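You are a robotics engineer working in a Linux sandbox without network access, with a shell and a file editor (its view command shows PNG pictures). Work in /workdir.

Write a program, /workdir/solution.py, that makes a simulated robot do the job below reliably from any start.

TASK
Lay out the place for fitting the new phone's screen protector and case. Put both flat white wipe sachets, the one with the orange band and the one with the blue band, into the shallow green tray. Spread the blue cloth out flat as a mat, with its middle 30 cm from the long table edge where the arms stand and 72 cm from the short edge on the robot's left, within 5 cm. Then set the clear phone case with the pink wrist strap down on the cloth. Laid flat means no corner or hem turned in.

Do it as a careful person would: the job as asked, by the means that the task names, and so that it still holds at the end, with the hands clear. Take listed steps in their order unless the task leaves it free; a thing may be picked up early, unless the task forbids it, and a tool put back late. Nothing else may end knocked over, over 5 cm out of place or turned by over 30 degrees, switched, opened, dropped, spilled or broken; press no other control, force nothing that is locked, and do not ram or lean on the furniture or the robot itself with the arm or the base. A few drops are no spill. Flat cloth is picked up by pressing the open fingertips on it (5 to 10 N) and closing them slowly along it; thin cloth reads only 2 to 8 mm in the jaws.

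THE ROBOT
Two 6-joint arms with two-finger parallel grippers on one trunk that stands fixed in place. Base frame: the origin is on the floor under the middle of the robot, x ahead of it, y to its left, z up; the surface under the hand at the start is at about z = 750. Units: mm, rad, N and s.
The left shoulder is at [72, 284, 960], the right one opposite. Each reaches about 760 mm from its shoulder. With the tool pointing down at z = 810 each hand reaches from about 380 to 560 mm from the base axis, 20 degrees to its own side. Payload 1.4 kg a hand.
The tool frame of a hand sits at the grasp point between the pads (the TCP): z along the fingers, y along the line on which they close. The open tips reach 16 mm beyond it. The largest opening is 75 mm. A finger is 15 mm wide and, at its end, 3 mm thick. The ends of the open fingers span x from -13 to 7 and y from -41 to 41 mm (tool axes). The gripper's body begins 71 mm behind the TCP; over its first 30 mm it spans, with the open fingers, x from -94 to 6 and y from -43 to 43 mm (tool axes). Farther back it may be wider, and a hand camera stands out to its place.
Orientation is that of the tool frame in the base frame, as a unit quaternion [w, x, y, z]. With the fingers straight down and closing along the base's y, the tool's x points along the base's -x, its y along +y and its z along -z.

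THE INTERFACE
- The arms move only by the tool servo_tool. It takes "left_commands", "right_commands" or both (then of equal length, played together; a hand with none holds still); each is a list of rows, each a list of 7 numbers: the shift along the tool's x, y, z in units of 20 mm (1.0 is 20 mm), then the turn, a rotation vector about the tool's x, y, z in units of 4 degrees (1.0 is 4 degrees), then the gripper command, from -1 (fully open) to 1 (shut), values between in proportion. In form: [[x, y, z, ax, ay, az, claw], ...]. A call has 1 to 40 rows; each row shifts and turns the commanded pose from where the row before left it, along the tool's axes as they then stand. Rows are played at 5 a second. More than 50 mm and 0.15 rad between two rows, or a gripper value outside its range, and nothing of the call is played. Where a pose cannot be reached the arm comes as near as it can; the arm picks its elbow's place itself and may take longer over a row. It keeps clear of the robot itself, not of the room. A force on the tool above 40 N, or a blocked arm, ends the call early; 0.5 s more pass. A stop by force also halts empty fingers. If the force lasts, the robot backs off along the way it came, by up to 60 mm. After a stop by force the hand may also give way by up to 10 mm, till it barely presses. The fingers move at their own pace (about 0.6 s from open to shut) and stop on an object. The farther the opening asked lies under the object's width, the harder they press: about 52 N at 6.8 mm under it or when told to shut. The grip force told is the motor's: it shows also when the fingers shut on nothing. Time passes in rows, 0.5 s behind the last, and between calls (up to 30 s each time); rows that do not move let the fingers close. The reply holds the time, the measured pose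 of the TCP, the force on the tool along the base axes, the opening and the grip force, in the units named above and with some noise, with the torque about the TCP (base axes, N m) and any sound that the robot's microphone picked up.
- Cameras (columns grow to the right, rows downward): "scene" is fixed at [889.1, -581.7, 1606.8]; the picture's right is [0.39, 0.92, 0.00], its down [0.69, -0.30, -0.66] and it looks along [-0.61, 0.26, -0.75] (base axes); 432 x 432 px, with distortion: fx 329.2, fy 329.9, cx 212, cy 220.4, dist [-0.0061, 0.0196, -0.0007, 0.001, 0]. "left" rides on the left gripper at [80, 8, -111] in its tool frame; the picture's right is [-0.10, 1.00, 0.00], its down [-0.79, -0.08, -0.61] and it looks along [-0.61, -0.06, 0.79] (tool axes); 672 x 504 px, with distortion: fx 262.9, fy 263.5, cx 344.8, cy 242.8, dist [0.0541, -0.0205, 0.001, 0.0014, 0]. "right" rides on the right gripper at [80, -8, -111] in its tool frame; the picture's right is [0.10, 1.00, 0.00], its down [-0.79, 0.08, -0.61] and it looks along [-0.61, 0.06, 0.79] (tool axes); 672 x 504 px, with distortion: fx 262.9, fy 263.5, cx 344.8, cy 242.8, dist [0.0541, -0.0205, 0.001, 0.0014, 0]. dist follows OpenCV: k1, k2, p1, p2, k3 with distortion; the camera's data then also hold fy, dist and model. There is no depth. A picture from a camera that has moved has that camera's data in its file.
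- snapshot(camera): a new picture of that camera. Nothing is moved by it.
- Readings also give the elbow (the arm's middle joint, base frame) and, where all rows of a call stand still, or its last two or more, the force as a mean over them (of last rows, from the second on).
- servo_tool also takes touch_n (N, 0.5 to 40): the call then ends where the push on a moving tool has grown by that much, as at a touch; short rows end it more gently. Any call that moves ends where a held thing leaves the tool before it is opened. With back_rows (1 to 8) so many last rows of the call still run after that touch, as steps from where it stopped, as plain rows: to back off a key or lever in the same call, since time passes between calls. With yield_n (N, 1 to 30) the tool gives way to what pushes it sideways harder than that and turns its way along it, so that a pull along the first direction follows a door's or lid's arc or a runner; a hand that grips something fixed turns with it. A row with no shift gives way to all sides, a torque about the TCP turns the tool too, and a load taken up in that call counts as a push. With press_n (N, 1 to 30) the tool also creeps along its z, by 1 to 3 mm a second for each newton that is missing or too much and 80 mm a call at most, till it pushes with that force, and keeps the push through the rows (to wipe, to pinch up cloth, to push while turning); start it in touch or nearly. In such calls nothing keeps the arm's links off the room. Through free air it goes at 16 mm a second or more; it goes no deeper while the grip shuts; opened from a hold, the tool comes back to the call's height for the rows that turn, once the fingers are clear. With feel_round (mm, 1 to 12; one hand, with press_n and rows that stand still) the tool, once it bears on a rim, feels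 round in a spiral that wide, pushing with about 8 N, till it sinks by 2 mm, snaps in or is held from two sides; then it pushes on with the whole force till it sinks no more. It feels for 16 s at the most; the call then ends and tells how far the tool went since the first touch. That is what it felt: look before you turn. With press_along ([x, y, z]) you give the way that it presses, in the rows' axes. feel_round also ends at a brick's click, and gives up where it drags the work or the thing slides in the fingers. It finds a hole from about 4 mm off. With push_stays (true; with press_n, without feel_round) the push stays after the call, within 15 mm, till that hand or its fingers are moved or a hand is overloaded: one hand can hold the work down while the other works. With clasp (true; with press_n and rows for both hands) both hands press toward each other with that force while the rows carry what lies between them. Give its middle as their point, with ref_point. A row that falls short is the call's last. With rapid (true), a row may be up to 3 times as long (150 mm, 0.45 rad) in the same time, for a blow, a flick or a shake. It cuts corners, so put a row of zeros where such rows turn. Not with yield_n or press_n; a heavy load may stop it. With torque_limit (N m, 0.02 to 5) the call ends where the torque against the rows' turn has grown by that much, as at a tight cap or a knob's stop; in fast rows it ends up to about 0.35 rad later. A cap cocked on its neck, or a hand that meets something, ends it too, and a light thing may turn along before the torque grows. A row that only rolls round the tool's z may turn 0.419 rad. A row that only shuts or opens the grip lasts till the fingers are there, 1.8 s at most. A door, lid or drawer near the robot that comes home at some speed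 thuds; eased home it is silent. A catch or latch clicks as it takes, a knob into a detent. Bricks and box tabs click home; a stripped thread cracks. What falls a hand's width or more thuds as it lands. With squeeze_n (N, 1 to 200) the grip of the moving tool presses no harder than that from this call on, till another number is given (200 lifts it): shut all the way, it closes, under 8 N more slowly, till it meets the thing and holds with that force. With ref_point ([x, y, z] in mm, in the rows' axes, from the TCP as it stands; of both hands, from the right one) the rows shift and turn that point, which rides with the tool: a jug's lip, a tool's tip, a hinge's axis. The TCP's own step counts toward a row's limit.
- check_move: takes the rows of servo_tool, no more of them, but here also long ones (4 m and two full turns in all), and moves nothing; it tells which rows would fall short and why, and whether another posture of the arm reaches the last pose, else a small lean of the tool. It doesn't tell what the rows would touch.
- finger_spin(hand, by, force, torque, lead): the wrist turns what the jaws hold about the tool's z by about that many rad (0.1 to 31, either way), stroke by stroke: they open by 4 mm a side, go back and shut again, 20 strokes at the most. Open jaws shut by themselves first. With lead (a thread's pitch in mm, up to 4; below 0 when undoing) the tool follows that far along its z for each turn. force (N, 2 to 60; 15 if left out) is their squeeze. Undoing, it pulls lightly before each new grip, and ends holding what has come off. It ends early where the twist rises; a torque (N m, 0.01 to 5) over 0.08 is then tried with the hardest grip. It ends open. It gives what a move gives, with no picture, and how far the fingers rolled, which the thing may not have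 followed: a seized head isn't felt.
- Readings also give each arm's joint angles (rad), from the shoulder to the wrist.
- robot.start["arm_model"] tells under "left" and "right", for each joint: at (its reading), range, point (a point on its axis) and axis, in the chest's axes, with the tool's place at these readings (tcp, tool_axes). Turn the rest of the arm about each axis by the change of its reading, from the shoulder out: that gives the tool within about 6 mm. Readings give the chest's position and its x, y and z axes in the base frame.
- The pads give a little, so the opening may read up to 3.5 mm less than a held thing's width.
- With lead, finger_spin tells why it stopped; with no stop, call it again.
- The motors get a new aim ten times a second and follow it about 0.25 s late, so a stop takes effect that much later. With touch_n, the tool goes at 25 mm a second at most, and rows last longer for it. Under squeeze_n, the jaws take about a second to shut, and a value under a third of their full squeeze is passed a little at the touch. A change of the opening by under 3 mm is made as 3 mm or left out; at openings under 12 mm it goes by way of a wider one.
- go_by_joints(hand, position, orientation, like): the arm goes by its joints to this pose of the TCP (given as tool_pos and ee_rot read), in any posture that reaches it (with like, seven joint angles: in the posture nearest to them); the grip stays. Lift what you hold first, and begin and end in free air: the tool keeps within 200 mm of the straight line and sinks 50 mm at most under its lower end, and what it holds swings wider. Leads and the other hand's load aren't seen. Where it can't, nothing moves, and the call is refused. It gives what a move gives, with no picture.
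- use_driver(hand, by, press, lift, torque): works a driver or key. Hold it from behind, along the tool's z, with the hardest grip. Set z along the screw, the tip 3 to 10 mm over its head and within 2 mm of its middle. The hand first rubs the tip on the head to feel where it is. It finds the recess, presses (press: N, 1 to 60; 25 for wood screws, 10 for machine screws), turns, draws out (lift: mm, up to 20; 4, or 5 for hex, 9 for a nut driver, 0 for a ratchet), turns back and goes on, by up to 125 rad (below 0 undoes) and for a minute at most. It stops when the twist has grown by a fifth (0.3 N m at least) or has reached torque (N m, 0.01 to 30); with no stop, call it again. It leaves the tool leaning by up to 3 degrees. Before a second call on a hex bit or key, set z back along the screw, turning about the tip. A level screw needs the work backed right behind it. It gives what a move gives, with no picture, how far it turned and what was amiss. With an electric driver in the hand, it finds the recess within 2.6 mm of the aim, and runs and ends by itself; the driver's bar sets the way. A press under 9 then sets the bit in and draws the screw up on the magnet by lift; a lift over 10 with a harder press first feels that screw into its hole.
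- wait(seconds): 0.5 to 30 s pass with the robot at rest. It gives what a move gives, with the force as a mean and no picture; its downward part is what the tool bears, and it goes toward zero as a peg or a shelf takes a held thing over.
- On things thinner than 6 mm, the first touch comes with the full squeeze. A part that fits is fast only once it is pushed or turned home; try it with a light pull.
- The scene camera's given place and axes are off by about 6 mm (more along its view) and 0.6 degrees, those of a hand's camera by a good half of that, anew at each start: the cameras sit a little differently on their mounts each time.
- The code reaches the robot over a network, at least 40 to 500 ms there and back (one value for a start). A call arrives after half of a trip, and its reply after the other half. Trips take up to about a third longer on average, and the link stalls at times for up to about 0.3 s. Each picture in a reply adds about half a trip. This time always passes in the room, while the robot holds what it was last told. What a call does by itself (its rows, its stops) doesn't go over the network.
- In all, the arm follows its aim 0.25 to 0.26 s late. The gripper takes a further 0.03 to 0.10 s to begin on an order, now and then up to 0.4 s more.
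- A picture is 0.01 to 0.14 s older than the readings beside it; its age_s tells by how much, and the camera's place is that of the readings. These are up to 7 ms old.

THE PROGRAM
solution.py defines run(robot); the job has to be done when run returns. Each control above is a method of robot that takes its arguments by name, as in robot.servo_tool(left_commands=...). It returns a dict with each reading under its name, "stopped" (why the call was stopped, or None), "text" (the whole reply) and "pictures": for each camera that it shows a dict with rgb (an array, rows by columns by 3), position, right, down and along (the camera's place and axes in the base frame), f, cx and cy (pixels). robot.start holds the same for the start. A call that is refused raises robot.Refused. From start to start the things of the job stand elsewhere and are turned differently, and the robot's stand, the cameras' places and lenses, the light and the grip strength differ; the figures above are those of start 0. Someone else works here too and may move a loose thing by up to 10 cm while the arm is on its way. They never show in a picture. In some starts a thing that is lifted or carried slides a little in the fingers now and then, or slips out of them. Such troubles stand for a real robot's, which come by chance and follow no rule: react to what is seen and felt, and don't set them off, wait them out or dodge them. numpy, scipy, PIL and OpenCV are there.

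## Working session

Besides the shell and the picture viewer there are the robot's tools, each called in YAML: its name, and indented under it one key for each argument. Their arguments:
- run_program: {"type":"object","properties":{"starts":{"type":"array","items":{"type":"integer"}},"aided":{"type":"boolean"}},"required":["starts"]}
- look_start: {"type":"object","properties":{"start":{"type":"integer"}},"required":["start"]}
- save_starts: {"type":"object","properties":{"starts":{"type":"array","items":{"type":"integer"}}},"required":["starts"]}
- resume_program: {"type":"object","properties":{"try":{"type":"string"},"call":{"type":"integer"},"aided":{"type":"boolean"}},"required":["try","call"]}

Start 0 reads:
time: 0.0
left_tool_pos: [271.0, -24.9, 963.0]
left_ee_rot: [0.0, 0.002, 1.0, -0.006]
left_ft_force: [-0.1, 0.5, -0.6]
left_wrist_torque: [-0.04, 0.01, 0.0]
left_width: 75.0
left_grasp_force: 0.0
left_joint angles: [0.902, 0.557, 0.0, 1.18, 1.396, 1.562, 0.899]
left_elbow: [158.9, 175.0, 1184.0]
right_tool_pos: [280.6, -363.7, 959.7]
right_ee_rot: [-0.001, -0.005, 1.0, 0.003]
right_ft_force: [0.1, 0.0, 0.4]
right_wrist_torque: [0.0, -0.02, -0.02]
right_width: 75.0
right_grasp_force: 0.1
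right_joint angles: [-0.237, 0.007, 0.0, 1.901, 1.237, 1.566, -0.248]
right_elbow: [81.0, -305.0, 1224.0]
chest position: [-0.1, 0.1, 960.1]
chest axes: [[1.0, 0.0, 0.0], [0.0, 1.0, 0.0], [0.0, 0.0, 1.0]]
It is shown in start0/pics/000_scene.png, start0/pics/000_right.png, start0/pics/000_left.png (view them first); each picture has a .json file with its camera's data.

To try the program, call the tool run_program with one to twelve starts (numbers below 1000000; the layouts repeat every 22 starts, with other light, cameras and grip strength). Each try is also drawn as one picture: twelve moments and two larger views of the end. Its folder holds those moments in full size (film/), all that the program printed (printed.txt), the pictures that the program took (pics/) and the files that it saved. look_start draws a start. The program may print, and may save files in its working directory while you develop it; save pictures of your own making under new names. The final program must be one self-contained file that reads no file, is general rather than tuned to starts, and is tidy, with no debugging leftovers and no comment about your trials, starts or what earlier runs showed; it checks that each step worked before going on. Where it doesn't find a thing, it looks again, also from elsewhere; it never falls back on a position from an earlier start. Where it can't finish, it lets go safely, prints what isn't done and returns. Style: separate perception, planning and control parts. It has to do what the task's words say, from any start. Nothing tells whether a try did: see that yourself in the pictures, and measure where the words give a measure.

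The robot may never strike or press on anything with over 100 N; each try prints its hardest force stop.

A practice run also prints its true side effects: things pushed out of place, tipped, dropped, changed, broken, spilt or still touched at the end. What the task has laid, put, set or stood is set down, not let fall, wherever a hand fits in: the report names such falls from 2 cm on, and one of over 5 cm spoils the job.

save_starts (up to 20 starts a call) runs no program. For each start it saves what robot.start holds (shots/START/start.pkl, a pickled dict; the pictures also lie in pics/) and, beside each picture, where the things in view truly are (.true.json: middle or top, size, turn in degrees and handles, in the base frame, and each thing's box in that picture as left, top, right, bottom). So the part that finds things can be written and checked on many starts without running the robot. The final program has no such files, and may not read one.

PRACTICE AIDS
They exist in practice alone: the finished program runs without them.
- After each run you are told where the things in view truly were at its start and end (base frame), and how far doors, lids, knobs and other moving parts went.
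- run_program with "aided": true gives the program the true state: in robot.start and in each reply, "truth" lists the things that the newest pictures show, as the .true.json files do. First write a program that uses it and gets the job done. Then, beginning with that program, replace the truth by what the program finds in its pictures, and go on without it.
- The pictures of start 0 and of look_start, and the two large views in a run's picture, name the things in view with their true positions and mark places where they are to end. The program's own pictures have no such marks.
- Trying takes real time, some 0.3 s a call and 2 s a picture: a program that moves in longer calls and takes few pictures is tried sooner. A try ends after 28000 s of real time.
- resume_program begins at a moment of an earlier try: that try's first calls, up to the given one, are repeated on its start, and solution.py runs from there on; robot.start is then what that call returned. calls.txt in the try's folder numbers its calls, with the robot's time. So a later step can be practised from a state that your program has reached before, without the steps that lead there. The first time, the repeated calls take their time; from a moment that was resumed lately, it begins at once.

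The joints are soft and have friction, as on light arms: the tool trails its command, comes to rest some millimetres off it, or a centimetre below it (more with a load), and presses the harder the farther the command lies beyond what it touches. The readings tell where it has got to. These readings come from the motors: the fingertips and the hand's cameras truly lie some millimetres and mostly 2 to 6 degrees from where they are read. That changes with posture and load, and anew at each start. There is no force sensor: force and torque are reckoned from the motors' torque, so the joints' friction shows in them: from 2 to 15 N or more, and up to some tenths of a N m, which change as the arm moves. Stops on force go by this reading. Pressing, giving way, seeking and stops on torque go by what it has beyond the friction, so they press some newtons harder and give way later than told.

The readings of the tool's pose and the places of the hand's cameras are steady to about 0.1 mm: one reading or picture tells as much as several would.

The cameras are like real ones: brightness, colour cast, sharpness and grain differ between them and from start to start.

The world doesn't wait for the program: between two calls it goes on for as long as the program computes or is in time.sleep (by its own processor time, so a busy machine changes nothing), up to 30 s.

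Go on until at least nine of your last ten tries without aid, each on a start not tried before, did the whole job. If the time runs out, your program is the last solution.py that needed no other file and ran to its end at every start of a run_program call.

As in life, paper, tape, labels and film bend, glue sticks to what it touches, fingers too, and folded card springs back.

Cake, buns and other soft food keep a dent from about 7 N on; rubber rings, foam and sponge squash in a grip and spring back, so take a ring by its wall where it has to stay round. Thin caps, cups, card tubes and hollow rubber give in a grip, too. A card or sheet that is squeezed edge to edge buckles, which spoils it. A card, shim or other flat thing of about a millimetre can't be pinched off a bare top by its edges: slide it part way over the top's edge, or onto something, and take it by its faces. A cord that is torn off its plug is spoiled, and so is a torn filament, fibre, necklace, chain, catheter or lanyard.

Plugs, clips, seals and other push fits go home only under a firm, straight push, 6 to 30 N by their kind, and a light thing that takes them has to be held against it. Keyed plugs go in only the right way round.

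```bash
cd /workdir; ls -laR . | head -50; cat start0/pics/*.json; nproc; free -g; python3 -c "import sys, numpy, scipy, cv2, PIL; print(sys.version, numpy.__version__, scipy.__version__, cv2.__version__, PIL.__version__)"
```

```text
.:
total 16
drwxr-xr-x  4 agent agent 4096 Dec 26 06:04 .
drwxr-xr-x 22 root  root  4096 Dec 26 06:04 ..
drwxr-xr-x  2 agent agent 4096 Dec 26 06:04 pics
drwxr-xr-x  3 agent agent 4096 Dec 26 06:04 start0

./pics:
total 8
drwxr-xr-x 2 agent agent 4096 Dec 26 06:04 .
drwxr-xr-x 4 agent agent 4096 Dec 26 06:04 ..

./start0:
total 12
drwxr-xr-x 3 agent agent 4096 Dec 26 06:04 .
drwxr-xr-x 4 agent agent 4096 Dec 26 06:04 ..
drwxr-xr-x 2 agent agent 4096 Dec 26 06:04 pics

./start0/pics:
total 1080
drwxr-xr-x 2 agent agent   4096 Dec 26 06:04 .
drwxr-xr-x 3 agent agent   4096 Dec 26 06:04 ..
-rw-r--r-- 1 agent agent    275 Jan  1  1970 000_left.json
-rw-r--r-- 1 agent agent 440993 Jan  1  1970 000_left.png
-rw-r--r-- 1 agent agent    271 Jan  1  1970 000_right.json
-rw-r--r-- 1 agent agent 379715 Jan  1  1970 000_right.png
-rw-r--r-- 1 agent agent    272 Jan  1  1970 000_scene.json
-rw-r--r-- 1 agent agent 260083 Jan  1  1970 000_scene.png
{"position": [191.0, -15.0, 1073.5], "right": [0.1004, 0.9949, -0.0131], "down": [0.7867, -0.0713, 0.6132], "along": [0.6091, -0.0719, -0.7899], "f": 262.9, "cx": 344.8, "cy": 242.8, "fy": 263.5, "dist": [0.0541, -0.0205, 0.001, 0.0014, 0], "model": "radial", "age_s": 0.099}{"position": [200.8, -373.7, 1070.4], "right": [-0.1073, 0.9942, 0.0054], "down": [0.7865, 0.0815, 0.6122], "along": [0.6082, 0.07, -0.7906], "f": 262.9, "cx": 344.8, "cy": 242.8, "fy": 263.5, "dist": [0.0541, -0.0205, 0.001, 0.0014, 0], "model": "radial", "age_s": 0.12}{"position": [889.1, -581.7, 1606.8], "right": [0.3942, 0.919, 0.0], "down":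 [0.6913, -0.2966, -0.6589], "along": [-0.6055, 0.2598, -0.7522], "f": 329.2, "cx": 212.0, "cy": 220.4, "fy": 329.9, "dist": [-0.0061, 0.0196, -0.0007, 0.001, 0], "model": "radial", "age_s": 0.11}2
               total        used        free      shared  buff/cache   available
Mem:               3           0           3           0           0           3
Swap:              0           0           0
3.13.15 (main, Aug  5 2026, 12:25:43) [GCC 15.3.0] 2.3.5 1.16.1 4.12.0 12.3.0
```

View /workdir/start0/pics/000_scene.png

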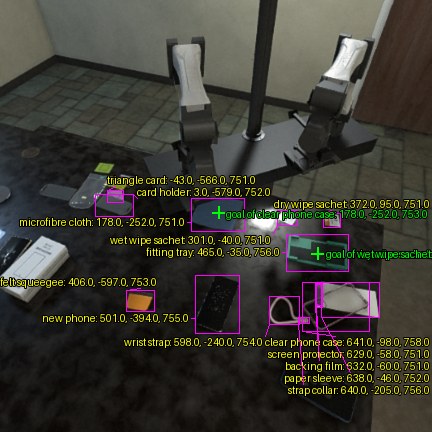

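View /workdir/start0/pics/000_right.png

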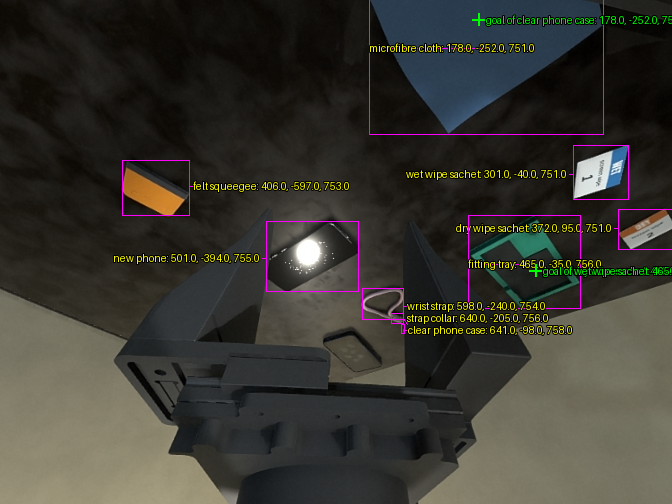

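View /workdir/start0/pics/000_left.png

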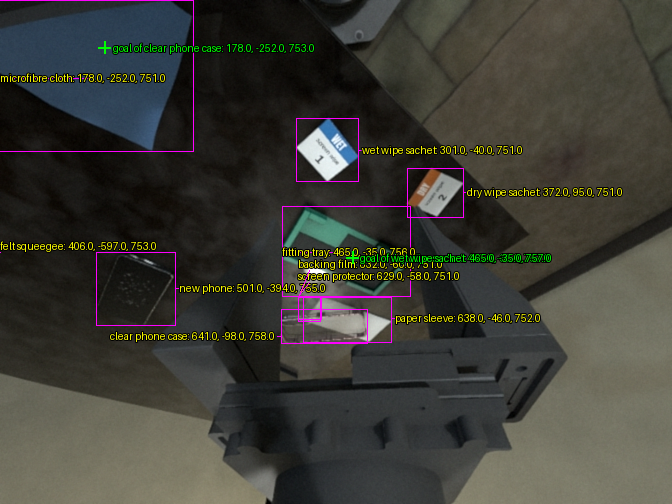

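save_starts:
  starts: [0,1,2,3,4,5,6,7,8,9,10]

```text
shots/0: start.pkl, pics/000_scene.true.json, pics/000_right.true.json, pics/000_left.true.json
shots/1: start.pkl, pics/000_scene.true.json, pics/000_right.true.json, pics/000_left.true.json
shots/2: start.pkl, pics/000_scene.true.json, pics/000_right.true.json, pics/000_left.true.json
shots/3: start.pkl, pics/000_scene.true.json, pics/000_right.true.json, pics/000_left.true.json
shots/4: start.pkl, pics/000_scene.true.json, pics/000_right.true.json, pics/000_left.true.json
shots/5: start.pkl, pics/000_scene.true.json, pics/000_right.true.json, pics/000_left.true.json
shots/6: start.pkl, pics/000_scene.true.json, pics/000_right.true.json, pics/000_left.true.json
shots/7: start.pkl, pics/000_scene.true.json, pics/000_right.true.json, pics/000_left.true.json
shots/8: start.pkl, pics/000_scene.true.json, pics/000_right.true.json, pics/000_left.true.json
shots/9: start.pkl, pics/000_scene.true.json, pics/000_right.true.json, pics/000_left.true.json
shots/10: start.pkl, pics/000_scene.true.json, pics/000_right.true.json, pics/000_left.true.json
```

```bash
cd /workdir; ls -R shots/0; python3 -c "
import pickle, json, numpy as np
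s=pickle.load(open('shots/0/start.pkl','rb'))
for k,v in s.items():
    if k=='pictures':
        for c,p in v.items():
            print(c,{a:(b.shape if hasattr(b,'shape') and a=='rgb' else b) for a,b in p.items()})
    elif k=='text': print('TEXT', len(v))
    else: print(k,v)
"; python3 -c "
import json
d=json.load(open('/workdir/shots/0/pics/000_scene.true.json'))
for t in (d if isinstance(d,list) else d.items()): print(t)
"
```

```text
shots/0:
pics
start.pkl

shots/0/pics:
000_left.json
000_left.png
000_left.true.json
000_right.json
000_right.png
000_right.true.json
000_scene.json
000_scene.png
000_scene.true.json
stopped None
TEXT 696
time 0.0
left_tool_pos [271.0, -24.9, 963.0]
left_ee_rot [0.0, 0.002, 1.0, -0.006]
left_ft_force [-0.1, 0.5, -0.6]
left_wrist_torque [-0.04, 0.01, 0.0]
left_width 75.0
left_grasp_force 0.0
left_joint angles [0.902, 0.557, 0.0, 1.18, 1.396, 1.562, 0.899]
left_elbow [158.9, 175.0, 1184.0]
right_tool_pos [280.6, -363.7, 959.7]
right_ee_rot [-0.001, -0.005, 1.0, 0.003]
right_ft_force [0.1, 0.0, 0.4]
right_wrist_torque [0.0, -0.02, -0.02]
right_width 75.0
right_grasp_force 0.1
right_joint angles [-0.237, 0.007, 0.0, 1.901, 1.237, 1.566, -0.248]
right_elbow [81.0, -305.0, 1224.0]
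chest position [-0.1, 0.1, 960.1]
chest axes [[1.0, 0.0, 0.0], [0.0, 1.0, 0.0], [0.0, 0.0, 1.0]]
scene {'position': array([ 889.1, -581.7, 1606.8]), 'right': array([0.3942, 0.919 , 0.    ]), 'down': array([ 0.6913, -0.2966, -0.6589]), 'along': array([-0.6055,  0.2598, -0.7522]), 'f': 329.2, 'cx': 212.0, 'cy': 220.4, 'fy': 329.9, 'dist': array([-0.0061,  0.0196, -0.0007,  0.001 ,  0.    ]), 'model': 'radial', 'age_s': 0.11, 'rgb': (432, 432, 3)}
right {'position': array([ 200.8, -373.7, 1070.4]), 'right': array([-0.1073,  0.9942,  0.0054]), 'down': array([0.7865, 0.0815, 0.6122]), 'along': array([ 0.6082,  0.07  , -0.7906]), 'f': 262.9, 'cx': 344.8, 'cy': 242.8, 'fy': 263.5, 'dist': array([ 0.0541, -0.0205,  0.001 ,  0.0014,  0.    ]), 'model': 'radial', 'age_s': 0.12, 'rgb': (504, 672, 3)}
left {'position': array([ 191. ,  -15. , 1073.5]), 'right': array([ 0.1004,  0.9949, -0.0131]), 'down': array([ 0.7867, -0.0713,  0.6132]), 'along': array([ 0.6091, -0.0719, -0.7899]), 'f': 262.9, 'cx': 344.8, 'cy': 242.8, 'fy': 263.5, 'dist': array([ 0.0541, -0.0205,  0.001 ,  0.0014,  0.    ]), 'model': 'radial', 'age_s': 0.099, 'rgb': (504, 672, 3)}
arm_model {'left': {'at': [0.90234, 0.55659, 0.0, 1.17932, 1.39626, 1.56277, 0.89867], 'range': [[-2.58309, 3.01942], [-1.53589, 2.05949], [0.0, 0.0], [0.03491, 3.05433], [-1.53589, 1.53589], [0.03491, 3.10669], [-2.05949, 2.05949]], 'point': [[60.0, 300.0, -40.9], [72.4, 284.3, 0.0], [72.4, 284.3, 0.0], [158.8, 174.8, 224.1], [314.7, -22.6, 243.0], [339.7, -54.1, 169.4], [315.2, -23.5, 133.7]], 'axis': [[0.0, 0.0, -1.0], [0.7847, 0.6198, 0.0], [0.0, 0.0, 0.0], [0.7847, 0.6198, 0.0], [0.7847, 0.6198, 0.0], [0.6198, -0.7847, 0.0093], [0.0005, 0.0122, 0.9999]], 'slides': [False, False, False, False, False, False, False], 'tcp': [271.1, -25.0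, 2.8], 'tool_axes': [[-1.0, 0.0036, 0.0004], [0.0036, 0.9999, -0.0122], [-0.0005, -0.0122, -0.9999]]}, 'right': {'at': [-0.23789, 0.00611, 0.0, 1.90031, 1.23761, 1.56469, -0.24766], 'range': [[-2.58309, 3.01942], [-1.53589, 2.05949], [0.0, 0.0], [0.03491, 3.05433], [-1.53589, 1.53589], [0.03491, 3.10669], [-2.05949, 2.05949]], 'point': [[60.0, -300.0, -40.9], [79.4, -304.7, 0.0], [79.4, -304.7, 0.0], [81.0, -305.1, 264.0], [325.0, -364.3, 239.9], [363.2, -373.6, 165.8], [324.8, -364.0, 130.6]], 'axis': [[0.0, 0.0, 1.0], [0.2357, 0.9718, 0.0], [0.0, 0.0, 0.0], [0.2357, 0.9718, 0.0], [0.2357, 0.9718, 0.0], [-0.9718, 0.2357, 0.0025], [-0.001, 0.0065, -1.0]], 'slides': [False, False, False, False, False, False, False], 'tcp': [280.7, -363.6, -0.3], 'tool_axes': [[-1.0, -0.0098, 0.0009], [-0.0097, 0.9999, 0.0065], [-0.001, 0.0065, -1.0]]}}
('time_s', 0.0)
('things', [{'name': 'dry wipe sachet', 'centre': [372.0, 95.0, 751.0], 'size': [55.0, 50.0, 3.0], 'yaw': 150.0, 'tilt': 0, 'foot_top_z': [750.0, 753.0], 'box': [323, 213, 340, 227]}, {'name': 'fitting tray', 'centre': [465.0, -35.0, 756.0], 'size': [97.0, 185.0, 12.0], 'yaw': 143.0, 'tilt': 0, 'foot_top_z': [750.0, 761.0], 'box': [286, 234, 348, 271]}, {'name': 'wet wipe sachet', 'centre': [301.0, -40.0, 751.0], 'size': [55.0, 50.0, 3.0], 'yaw': 33.0, 'tilt': 0, 'foot_top_z': [750.0, 753.0], 'box': [277, 210, 297, 225]}, {'name': 'microfibre cloth', 'centre': [178.0, -252.0, 751.0], 'corners': [[184.0, -355.0, 751.0], [280.0, -243.0, 751.0], [170.0, -144.0, 751.0], [74.0, -256.0, 751.0]], 'top_z': 752.0, 'own_corners': [[170.0, -144.0, 751.0], [74.0, -256.0, 751.0], [184.0, -355.0, 751.0], [280.0, -243.0, 751.0]], 'lies_open': 1.0, 'box': [191, 198, 244, 231]}, {'name': 'clear middle patch', 'top': [163.0, -474.0, 750.0],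 'size': [200.0, 260.0], 'yaw': -135.0}, {'name': 'clear phone case', 'centre': [641.0, -98.0, 758.0], 'size': [85.0, 173.0, 11.0], 'yaw': -178.0, 'tilt': 2, 'foot_top_z': [750.0, 766.0], 'box': [302, 282, 369, 331]}, {'name': 'new phone', 'centre': [501.0, -394.0, 755.0], 'size': [76.0, 164.0, 10.0], 'yaw': -135.0, 'tilt': 1, 'foot_top_z': [749.0, 761.0], 'box': [195, 275, 239, 333]}, {'name': 'felt squeegee', 'centre': [406.0, -597.0, 753.0], 'size': [70.0, 55.0, 6.0], 'yaw': -123.0, 'tilt': 0, 'foot_top_z': [750.0, 756.0], 'box': [126, 290, 154, 311]}, {'name': 'wrist strap', 'centre': [598.0, -240.0, 754.0], 'corners': [[617.0, -275.0, 753.0], [638.0, -218.0, 756.0], [563.0, -214.0, 753.0], [577.0, -266.0, 753.0]], 'top_z': 756.0, 'box': [269, 296, 299, 324]}, {'name': 'card holder', 'centre': [3.0, -579.0, 752.0], 'size': [132.0, 63.0, 3.0], 'yaw': -137.0, 'tilt': 1, 'foot_top_z': [750.0, 754.0], 'box': [95, 194, 133, 216]}, {'name': 'screen protector', 'centre': [629.0, -58.0, 751.0], 'size': [72.0, 160.0, 0.0], 'yaw': 145.0, 'tilt': 0, 'foot_top_z': [750.0, 752.0], 'box': [315, 283, 322, 305]}, {'name': 'backing film', 'centre': [632.0, -60.0, 751.0], 'size': [79.0, 160.0, 0.0], 'yaw': 145.0, 'tilt': 0, 'foot_top_z': [750.0, 751.0], 'box': [316, 284, 322, 307]}, {'name': 'paper sleeve', 'centre': [638.0, -46.0, 752.0], 'corners': [[626.0, -133.0, 751.0], [715.0, -7.0, 752.0], [649.0, 39.0, 752.0], [560.0, -86.0, 751.0]], 'top_z': 755.0, 'box': [321, 282, 379, 317]}, {'name': 'triangle card', 'centre': [-43.0, -566.0, 751.0], 'size': [54.0, 57.0, 1.0], 'yaw': -99.0, 'tilt': 1, 'foot_top_z': [750.0, 752.0], 'box': [107, 190, 123, 202]}, {'name': 'strap collar', 'centre': [640.0, -205.0, 756.0], 'moves': 'turns', 'axis': [0.92, -0.39, -0.03], 'pivot': [645.0, -191.0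, 756.0], 'now': -0.8, 'shut_open': [-95.0, 95.0], 'box': [298, 317, 309, 323]}])
```

```bash
cd /workdir; cat > mont.py <<'E'
import sys, cv2, numpy as np
def mont(paths, out, cols, scale=1.0, labels=None, gamma=1.0):
    ims=[]
    for i,p in enumerate(paths):
        im=cv2.imread(p) if isinstance(p,str) else p.copy()
        if gamma!=1.0: im=(255*(im/255.0)**gamma).astype(np.uint8)
        im=cv2.resize(im,None,fx=scale,fy=scale,interpolation=cv2.INTER_AREA if scale<1 else cv2.INTER_CUBIC)
        cv2.putText(im,str(labels[i] if labels else i),(4,16),cv2.FONT_HERSHEY_SIMPLEX,0.5,(0,255,255),1)
        ims.append(im)
    h=max(i.shape[0] for i in ims); w=max(i.shape[1] for i in ims)
    rows=(len(ims)+cols-1)//cols
    M=np.zeros((rows*h,cols*w,3),np.uint8)
    for k,im in enumerate(ims):
        M[k//cols*h:k//cols*h+im.shape[0],k%cols*w:k%cols*w+im.shape[1]]=im
    cv2.imwrite(out,M)
E
python3 -c "
from mont import *
mont([f'shots/{i}/pics/000_scene.png' for i in range(11)],'m.png',4,gamma=0.7)
"
```

```text
(no output)
```

View /workdir/m.png

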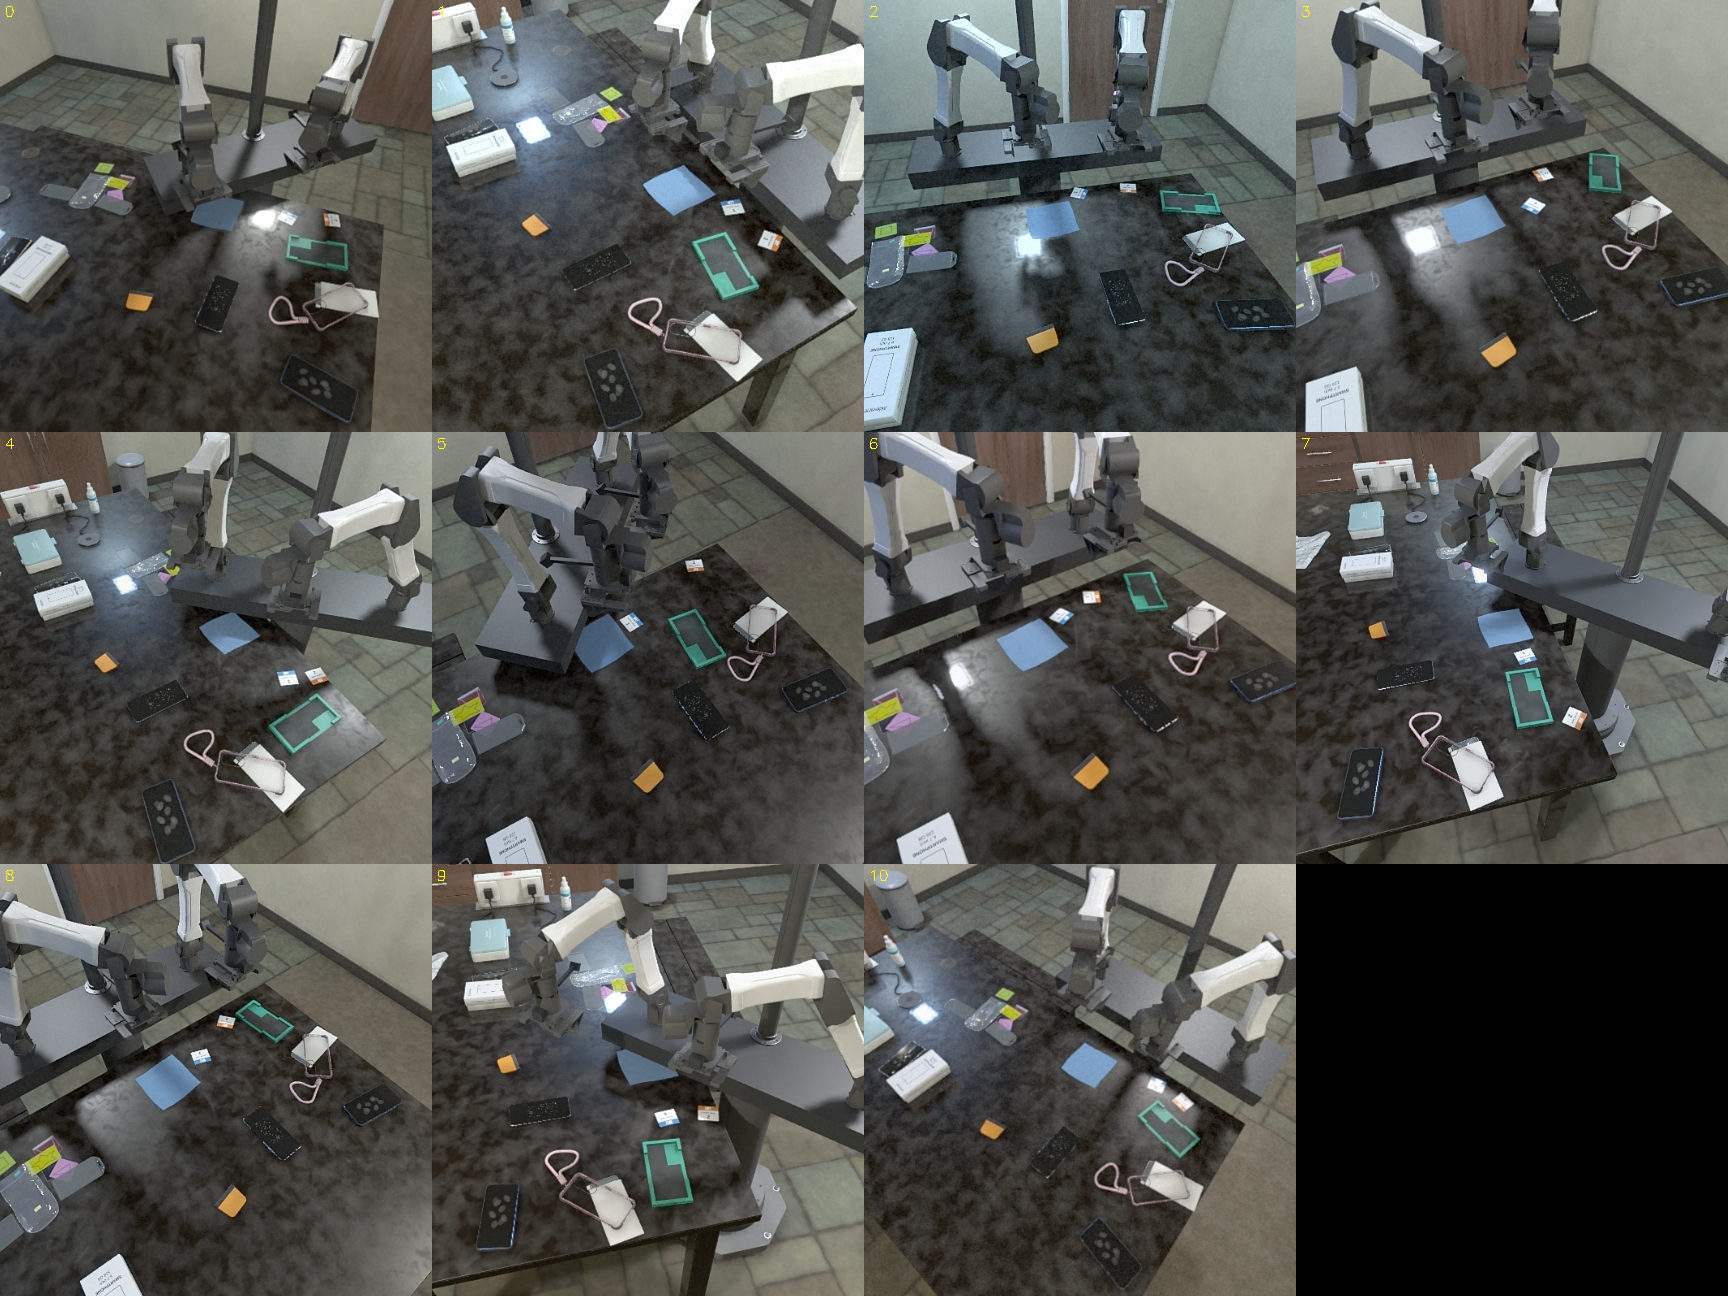

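save_starts:
  starts: [11,12,13,14,15,16,17,18,19,20,21]

```text
shots/11: start.pkl, pics/000_scene.true.json, pics/000_right.true.json, pics/000_left.true.json
shots/12: start.pkl, pics/000_scene.true.json, pics/000_right.true.json, pics/000_left.true.json
shots/13: start.pkl, pics/000_scene.true.json, pics/000_right.true.json, pics/000_left.true.json
shots/14: start.pkl, pics/000_scene.true.json, pics/000_right.true.json, pics/000_left.true.json
shots/15: start.pkl, pics/000_scene.true.json, pics/000_right.true.json, pics/000_left.true.json
shots/16: start.pkl, pics/000_scene.true.json, pics/000_right.true.json, pics/000_left.true.json
shots/17: start.pkl, pics/000_scene.true.json, pics/000_right.true.json, pics/000_left.true.json
shots/18: start.pkl, pics/000_scene.true.json, pics/000_right.true.json, pics/000_left.true.json
shots/19: start.pkl, pics/000_scene.true.json, pics/000_right.true.json, pics/000_left.true.json
shots/20: start.pkl, pics/000_scene.true.json, pics/000_right.true.json, pics/000_left.true.json
shots/21: start.pkl, pics/000_scene.true.json, pics/000_right.true.json, pics/000_left.true.json
```

```bash
cd /workdir; cat > truth.py <<'E'
import json, pickle, numpy as np
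def things(i):
    T={}
    for c in ('left','right','scene'):
        for t in json.load(open(f'/workdir/shots/{i}/pics/000_{c}.true.json'))['things']:
            T[t['name']]=t
    return T
def start(i): return pickle.load(open(f'/workdir/shots/{i}/start.pkl','rb'))
E
python3 -c "
from truth import *
for i in range(22):
    T=things(i); s=start(i)
    def f(n):
        if n not in T: return '-'
        t=T[n]; c=t.get('centre',t.get('top')); return '%d,%d,%d/%s'%(c[0],c[1],c[2],int(t['yaw']) if 'yaw' in t else t.get('lies_open'))
    print(i,'dry',f('dry wipe sachet'),'wet',f('wet wipe sachet'),'tray',f('fitting tray'),'cloth',f('microfibre cloth'),'patch',f('clear middle patch'),'case',f('clear phone case'),'L',np.round(s['left_tool_pos']).astype(int),'R',np.round(s['right_tool_pos']).astype(int))
names=set()
for i in range(22): names|=set(things(i))
print(names)
"
python3 -c "
from mont import *
mont([f'shots/{i}/pics/000_scene.png' for i in range(11,22)],'m.png',4,gamma=0.7,labels=list(range(11,22)))
"
```

```text
0 dry 372,95,751/150 wet 301,-40,751/33 tray 465,-35,756/143 cloth 178,-252,751/1.0 patch 163,-474,750/-135 case 641,-98,758/-178 L [271 -25 963] R [ 281 -364  960]
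1 dry 198,232,751/33 wet 211,84,751/159 tray 351,235,756/-10 cloth 304,-52,751/1.0 patch 450,-220,750/-90 case 522,384,758/-133 L [282 178 992] R [322 -87 961]
2 dry 243,289,751/-105 wet 237,114,751/-29 tray 366,461,756/-17 cloth 354,-2,751/1.0 patch 500,-170,750/-90 case 572,434,758/-133 L [338 203 960] R [269 -46 960]
3 dry 253,228,751/178 wet 376,134,751/-149 tray 327,416,756/-122 cloth 354,-52,751/1.0 patch 500,-220,750/-90 case 572,384,758/-133 L [300 149 993] R [324 -82 961]
4 dry 329,86,751/-56 wet 359,0,751/111 tray 502,62,756/48 cloth 213,-216,751/1.0 patch 198,-438,750/-135 case 676,-62,758/-178 L [270 -36 963] R [ 236 -314 1018]
5 dry 434,84,751/-159 wet 284,-194,751/-40 tray 488,-206,756/-142 cloth 213,-287,751/1.0 patch 198,-509,750/-135 case 676,-133,758/-178 L [269 -38 962] R [ 236 -315  994]
6 dry 273,206,751/-29 wet 299,78,751/-67 tray 345,362,756/-116 cloth 354,-52,751/1.0 patch 500,-220,750/-90 case 572,384,758/-133 L [346 187 961] R [ 310 -120  961]
7 dry 479,57,751/3 wet 358,-164,751/-37 tray 486,-83,756/132 cloth 284,-287,751/1.0 patch 269,-509,750/-135 case 747,-133,758/-178 L [316 348 957] R [ 264 -348  960]
8 dry 270,301,751/-143 wet 339,138,751/-110 tray 351,406,756/96 cloth 354,-2,751/1.0 patch 500,-170,750/-90 case 572,434,758/-133 L [308 246 987] R [271 -40 960]
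9 dry 218,-38,751/118 wet 293,-126,751/-41 tray 445,-37,756/130 cloth 142,-287,751/1.0 patch 127,-509,750/-135 case 605,-133,758/-178 L [270 -32 963] R [ 315 -440  961]
10 dry 267,245,751/-102 wet 266,138,751/104 tray 386,256,756/169 cloth 354,-102,751/1.0 patch 500,-270,750/-90 case 572,334,758/-133 L [309 118 962] R [ 298 -147 1005]
11 dry 247,445,751/93 wet 256,112,751/79 tray 354,357,756/-170 cloth 304,-2,751/1.0 patch 450,-170,750/-90 case 522,434,758/-133 L [ 280  178 1020] R [271 -30 960]
12 dry 343,353,751/87 wet 239,182,751/-85 tray 449,176,756/101 cloth 354,-52,751/1.0 patch 500,-220,750/-90 case 572,384,758/-133 L [300 145 960] R [ 311 -119  961]
13 dry 346,-37,751/132 wet 334,-145,751/-18 tray 525,-95,756/116 cloth 248,-322,751/1.0 patch 233,-544,750/-135 case 711,-169,758/-178 L [272 -36 962] R [ 272 -284  990]
14 dry 253,444,751/80 wet 281,160,751/-137 tray 373,348,756/24 cloth 354,-2,751/1.0 patch 500,-170,750/-90 case 572,434,758/-133 L [ 273  194 1027] R [269 -51 989]
15 dry 294,303,751/13 wet 233,28,751/-60 tray 349,418,756/86 cloth 354,-52,751/1.0 patch 500,-220,750/-90 case 572,384,758/-133 L [346 192 960] R [262 -78 992]
16 dry 385,121,751/155 wet 314,-187,751/-39 tray 416,-44,756/136 cloth 178,-252,751/1.0 patch 163,-474,750/-135 case 641,-98,758/-178 L [274  -7 962] R [ 314 -352 1017]
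17 dry 210,384,751/25 wet 344,144,751/132 tray 336,263,756/-92 cloth 304,-2,751/1.0 patch 450,-170,750/-90 case 522,434,758/-133 L [332 215 960] R [ 269  -48 1005]
18 dry 272,274,751/67 wet 298,102,751/64 tray 407,162,756/-173 cloth 354,-102,751/1.0 patch 500,-270,750/-90 case 572,334,758/-133 L [303 137 960] R [ 305 -136  960]
19 dry 301,313,751/-95 wet 378,65,751/-166 tray 412,348,756/176 cloth 354,-52,751/1.0 patch 500,-220,750/-90 case 572,384,758/-133 L [ 289  168 1020] R [ 310 -125  961]
20 dry 256,281,751/-103 wet 242,124,751/-93 tray 366,315,756/-12 cloth 354,-52,751/1.0 patch 500,-220,750/-90 case 572,384,758/-133 L [ 284  178 1020] R [ 313 -118  961]
21 dry 299,-23,751/128 wet 240,-160,751/-102 tray 448,-112,756/148 cloth 178,-322,751/1.0 patch 163,-544,750/-135 case 641,-169,758/-178 L [270 -36 963] R [ 278 -395 1007]
{'new phone', 'wrist strap', 'microfibre cloth', 'screen protector', 'dry wipe sachet', 'paper sleeve', 'trapezium card', 'strap collar', 'backing film', 'wet wipe sachet', 'fitting tray', 'triangle card', 'clear phone case', 'clear middle patch', 'felt squeegee', 'circle card', 'card holder', 'star card'}
```

View /workdir/m.png

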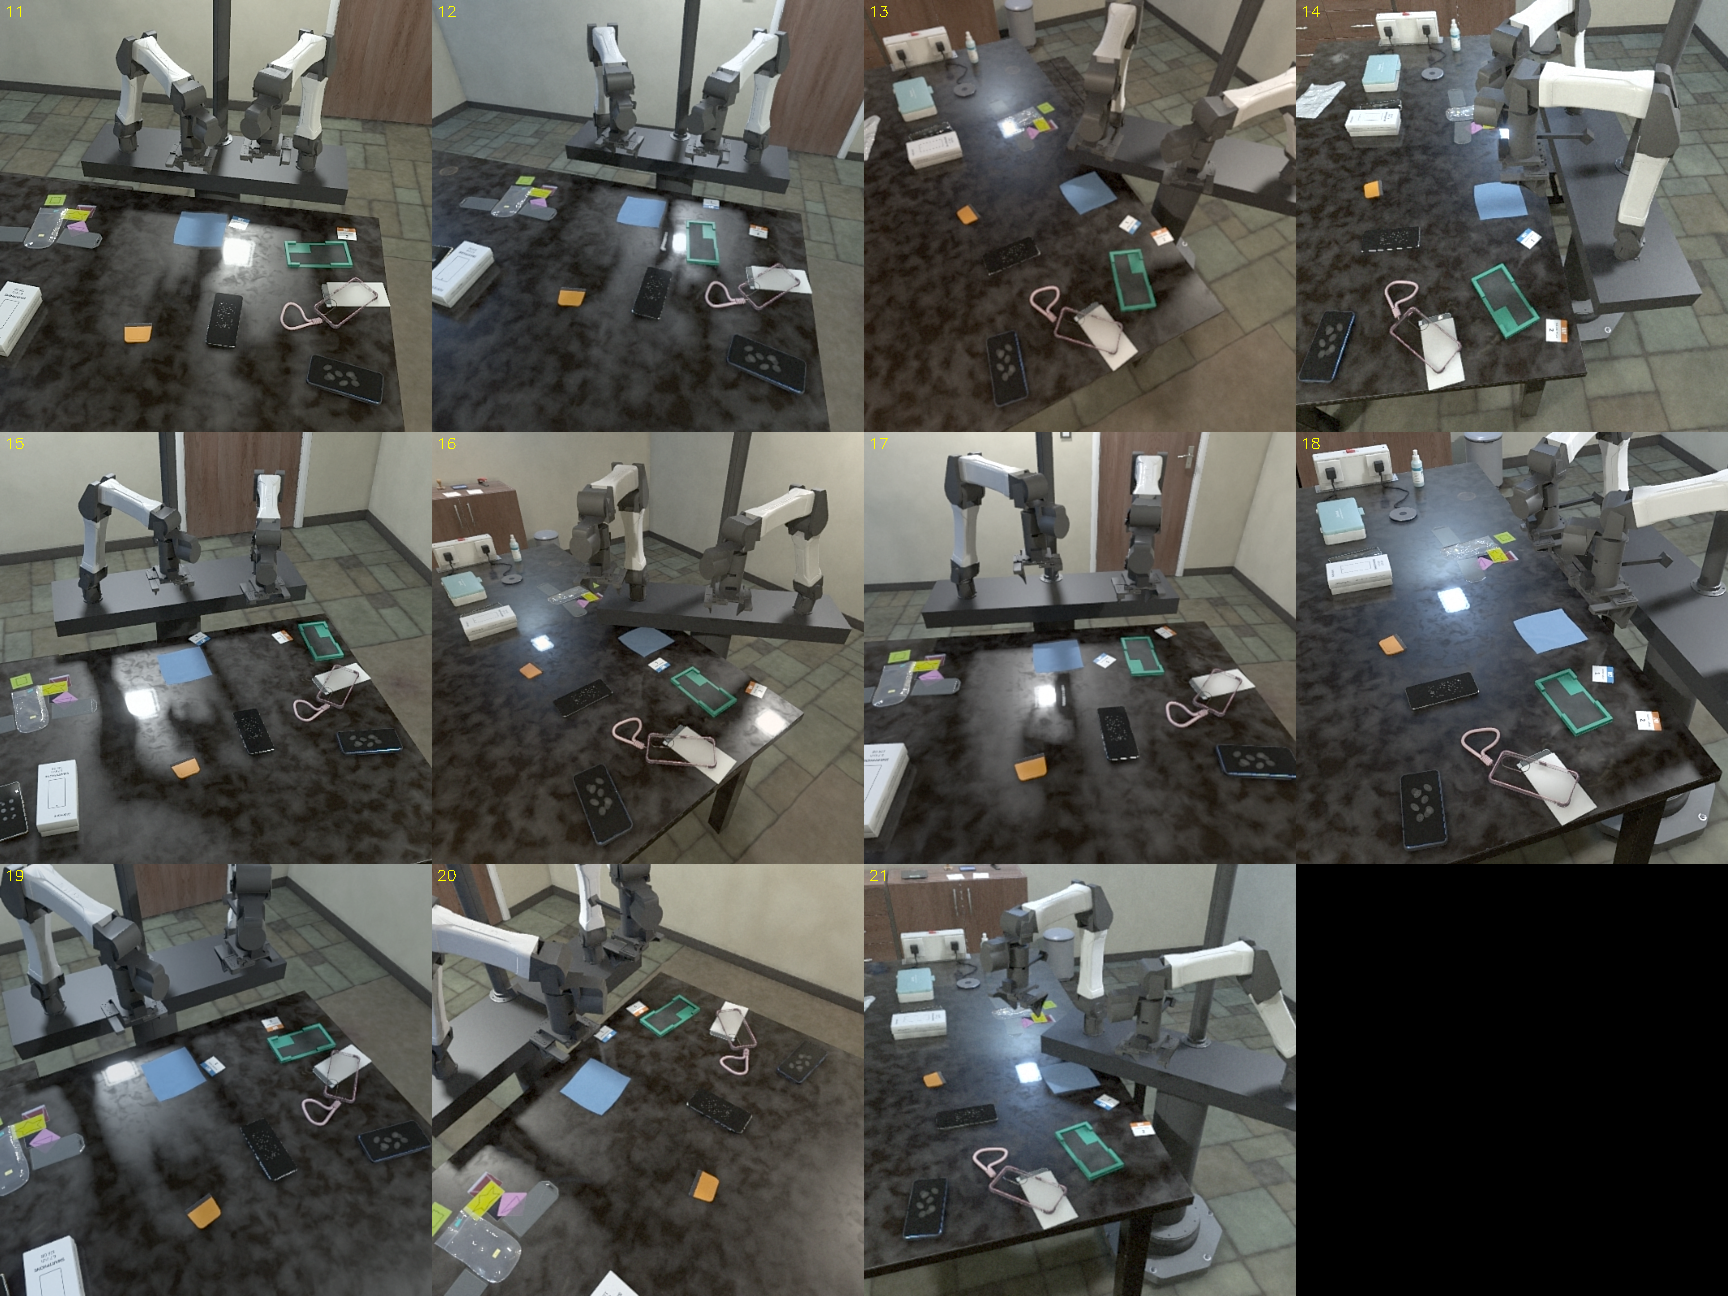

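```bash
cd /workdir; cat > lib.py <<'E'
import numpy as np, cv2, json
from scipy.spatial.transform import Rotation as Rot
class Cam:
    def __init__(s,p):
        s.rgb=p.get('rgb'); s.pos=np.array(p['position'],float)
        R=np.array([p['right'],p['down'],p['along']],float).T
        u,_,vt=np.linalg.svd(R); s.R=u@vt
        s.K=np.array([[p['f'],0,p['cx']],[0,p.get('fy',p['f']),p['cy']],[0,0,1.]]); s.dist=np.array(p.get('dist',[0]*5),float)
    def project(s,P):
        P=np.asarray(P,float); q=(P-s.pos)@s.R
        z=np.maximum(q[...,2],1e-3); x=q[...,0]/z; y=q[...,1]/z
        r2=x*x+y*y; k1,k2,p1,p2,k3=s.dist
        f=1+k1*r2+k2*r2*r2+k3*r2**3
        u=x*f+2*p1*x*y+p2*(r2+2*x*x); v=y*f+p1*(r2+2*y*y)+2*p2*x*y
        out=np.stack([s.K[0,0]*u+s.K[0,2],s.K[1,1]*v+s.K[1,2]],-1)
        out[(r2>3.2)|(q[...,2]<1)]=-1e4
        return out
    def rays(s,px):
        n=cv2.undistortPoints(np.asarray(px,float).reshape(-1,1,2),s.K,s.dist).reshape(-1,2)
        return np.c_[n,np.ones(len(n))]@s.R.T
    def ground(s,px,z=750):
        r=s.rays(px); return s.pos+r*((z-s.pos[2])/r[:,2])[:,None]
    def top(s,x0,x1,y0,y1,res=2,z=750):
        X,Y=np.meshgrid(np.arange(x1,x0,-res),np.arange(y1,y0,-res),indexing='ij')
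        uv=s.project(np.stack([X,Y,np.full(X.shape,z)],-1)).astype(np.float32)
        return cv2.remap(s.rgb,uv[...,0],uv[...,1],cv2.INTER_CUBIC)
def load(path):
    p=json.load(open(path+'.json')); p['rgb']=cv2.imread(path+'.png')[...,::-1].copy(); return Cam(p)
def outline(t):
    if 'corners' in t: return np.array(t['corners'])
    if 'size' not in t: return None
    c=np.array(t.get('centre',t.get('top'))); a=np.radians(t['yaw']); u=np.array([np.cos(a),np.sin(a),0]); v=np.array([-u[1],u[0],0])
    return np.array([c+i*u*t['size'][0]/2+j*v*t['size'][1]/2 for i,j in((1,1),(1,-1),(-1,-1),(-1,1))])
E
python3 -c "
from lib import *; from truth import *; from mont import *
ims=[]
for i in (0,2):
  s=start(i); T=things(i)
  for c in ('scene','left','right'):
    cam=Cam(s['pictures'][c]); im=cam.top(-100,900,-700,600,2.2)[...,::-1].copy()
    im=(255*(im/255)**.7).astype(np.uint8)
    for n,t in T.items():
        o=outline(t)
        if o is not None: cv2.polylines(im,[np.int32(np.c_[(600-o[:,1])/2.2,(900-o[:,0])/2.2])],True,(0,0,255),1)
    ims.append(im)
mont(ims,'m.png',3)
"
```

```text
(no output)
```

View /workdir/m.png

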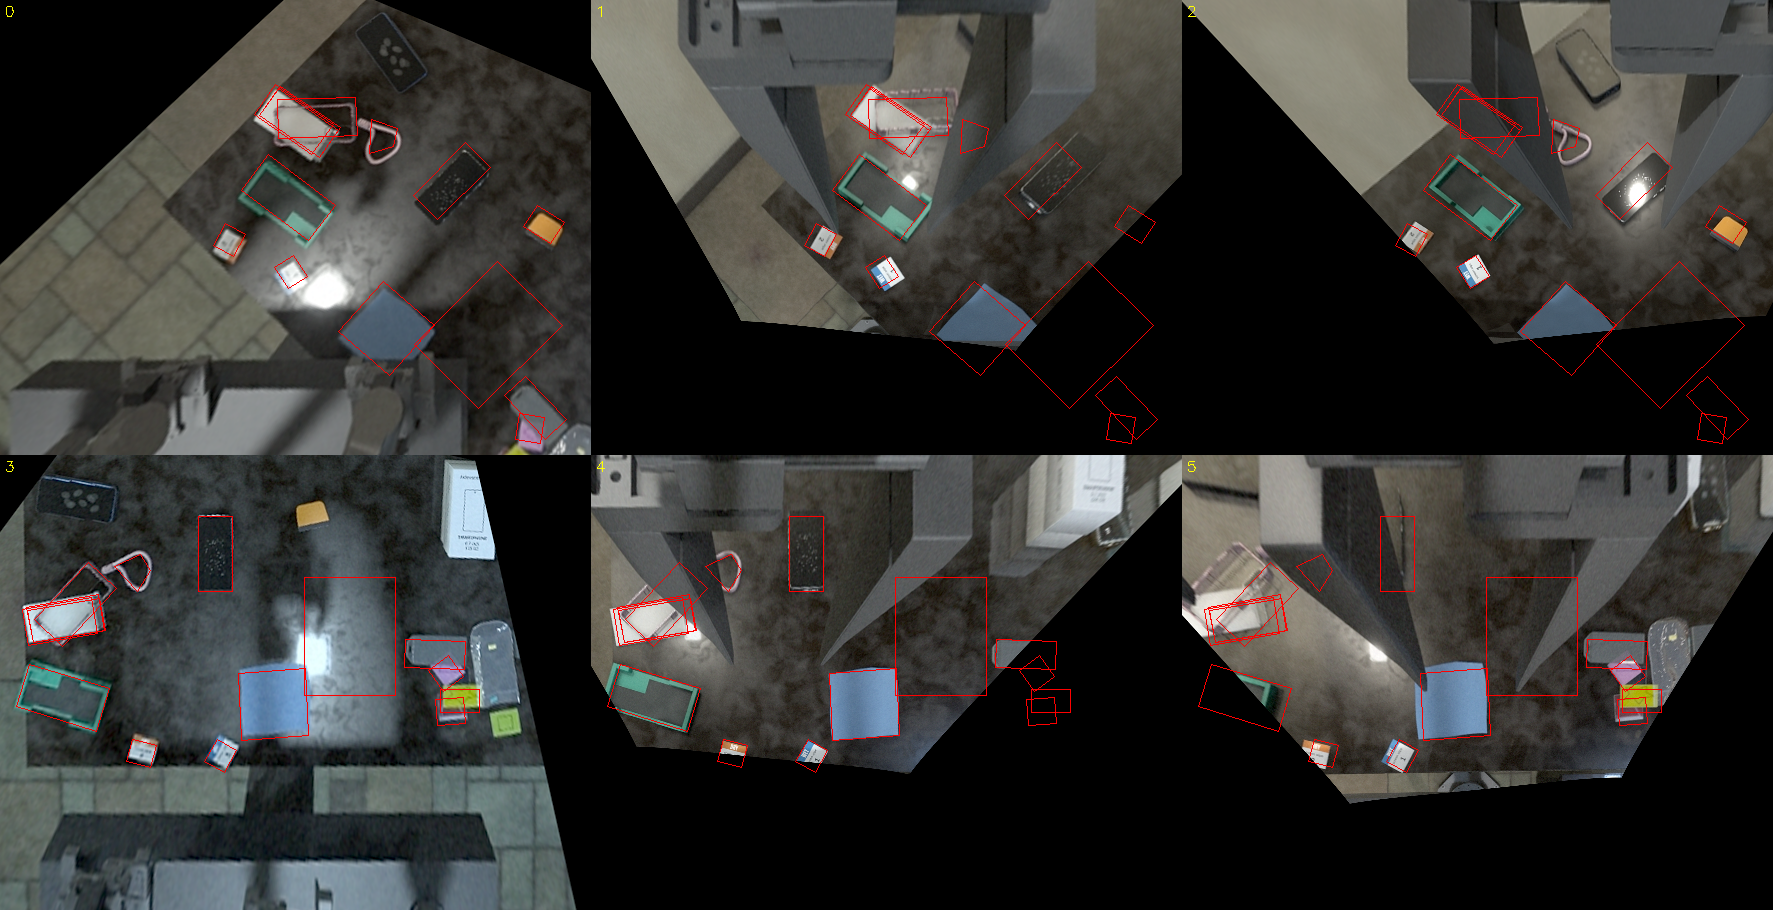

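```bash
cd /workdir; cat > kin.py <<'E'
import numpy as np
from scipy.spatial.transform import Rotation as Rot
def rv(v):
    v=np.asarray(v,float); a=np.linalg.norm(v)
    if a<1e-12: return np.eye(3)
    k=v/a; K=np.array([[0,-k[2],k[1]],[k[2],0,-k[0]],[-k[1],k[0],0]])
    return np.eye(3)+np.sin(a)*K+(1-np.cos(a))*K@K
def logr(R): return Rot.from_matrix(R).as_rotvec()
def quat(q): return Rot.from_quat([q[1],q[2],q[3],q[0]]).as_matrix()
DOWN=np.diag([-1.,1,-1])
class Kin:
    def __init__(s,start,hand):
        m=start['arm_model'][hand]; s.c=np.array(start['chest position'],float)
        s.use=[0,1,3,4,5,6]
        s.q0=np.array(m['at'])[s.use]; s.lim=np.array(m['range'])[s.use]
        s.pt=np.array(m['point'])[s.use]+s.c; s.ax=np.array(m['axis'])[s.use]
        s.ax/=np.linalg.norm(s.ax,axis=1)[:,None]
        s.p0=np.array(m['tcp'])+s.c; s.R0=np.array(m['tool_axes']).T
        s.base=s.pt[0]
    def fk(s,q,jac=False):
        R=np.eye(3); t=np.zeros(3); A=[];P=[]
        for i in range(6):
            A.append(R@s.ax[i]); P.append(R@s.pt[i]+t)
            Q=rv(s.ax[i]*(q[i]-s.q0[i])); t=t+R@(s.pt[i]-Q@s.pt[i]); R=R@Q
        p=R@s.p0+t; R=R@s.R0
        if not jac: return p,R
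        A=np.array(A);P=np.array(P)
        return p,R,np.r_[np.cross(A,p-P).T,A.T],P
    def ik(s,p,R,q=None):
        q=(s.q0 if q is None else q).copy()
        for it in range(60):
            pp,RR,J,_=s.fk(q,True)
            e=np.r_[p-pp,200*logr(R@RR.T)]
            if np.linalg.norm(e)<0.3: break
            J[3:]*=200
            d=J.T@np.linalg.solve(J@J.T+100*np.eye(6),e)
            d*=min(1,0.4/np.abs(d).max())
            q=np.clip(q+d,s.lim[:,0],s.lim[:,1])
        return q,np.linalg.norm(e)
E
python3 -c "
from kin import *; from truth import *
s=start(0); k=Kin(s,'right')
np.set_printoptions(precision=2,suppress=True,linewidth=150)
for z in (765,820,900,1000):
  for tilt in (-30,-15,0,10,20,30,40):
    ok=[]
    for r in range(40,760,10):
        R=rv([0,-np.radians(tilt),0])@DOWN
        q,e=k.ik(np.array([60+r,-300,z]),R)
        if e<1: ok.append(r)
    print(z,tilt,min(ok) if ok else None,max(ok) if ok else None)
q,e=k.ik(np.array([60+400,-300,765]),DOWN); print(q,k.fk(q,True)[3])
q,e=k.ik(np.array([60+150,-300,765]),DOWN); print(q,k.fk(q,True)[3])
"
```

```text
765 -30 40 350
765 -15 40 420
765 0 50 490
765 10 90 530
765 20 140 570
765 30 180 610
765 40 230 650
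820 -30 40 330
820 -15 40 410
820 0 40 480
820 10 40 520
820 20 40 560
820 30 80 610
820 40 190 650
900 -30 40 260
900 -15 40 360
900 0 40 450
900 10 40 500
900 20 40 540
900 30 40 590
900 40 90 630
1000 -30 None None
1000 -15 None None
1000 0 90 350
1000 10 70 430
1000 20 60 490
1000 30 50 540
1000 40 40 590
[-0.    0.88  1.44  0.82  1.57 -0.  ] [[  59.9  -299.9   919.2 ]
 [  79.86 -299.9   960.1 ]
 [ 283.56 -299.95 1128.04]
 [ 503.89 -300.01 1005.25]
 [ 543.4  -300.05  931.25]
 [ 503.91 -299.98  895.95]]
[-0.    0.16  2.67  0.31  1.57 -0.  ] [[  59.9  -299.9   919.2 ]
 [  79.86 -299.9   960.1 ]
 [ 122.67 -299.94 1220.61]
 [ 253.93 -300.02 1005.22]
 [ 293.43 -300.07  931.22]
 [ 253.94 -299.99  895.92]]
```

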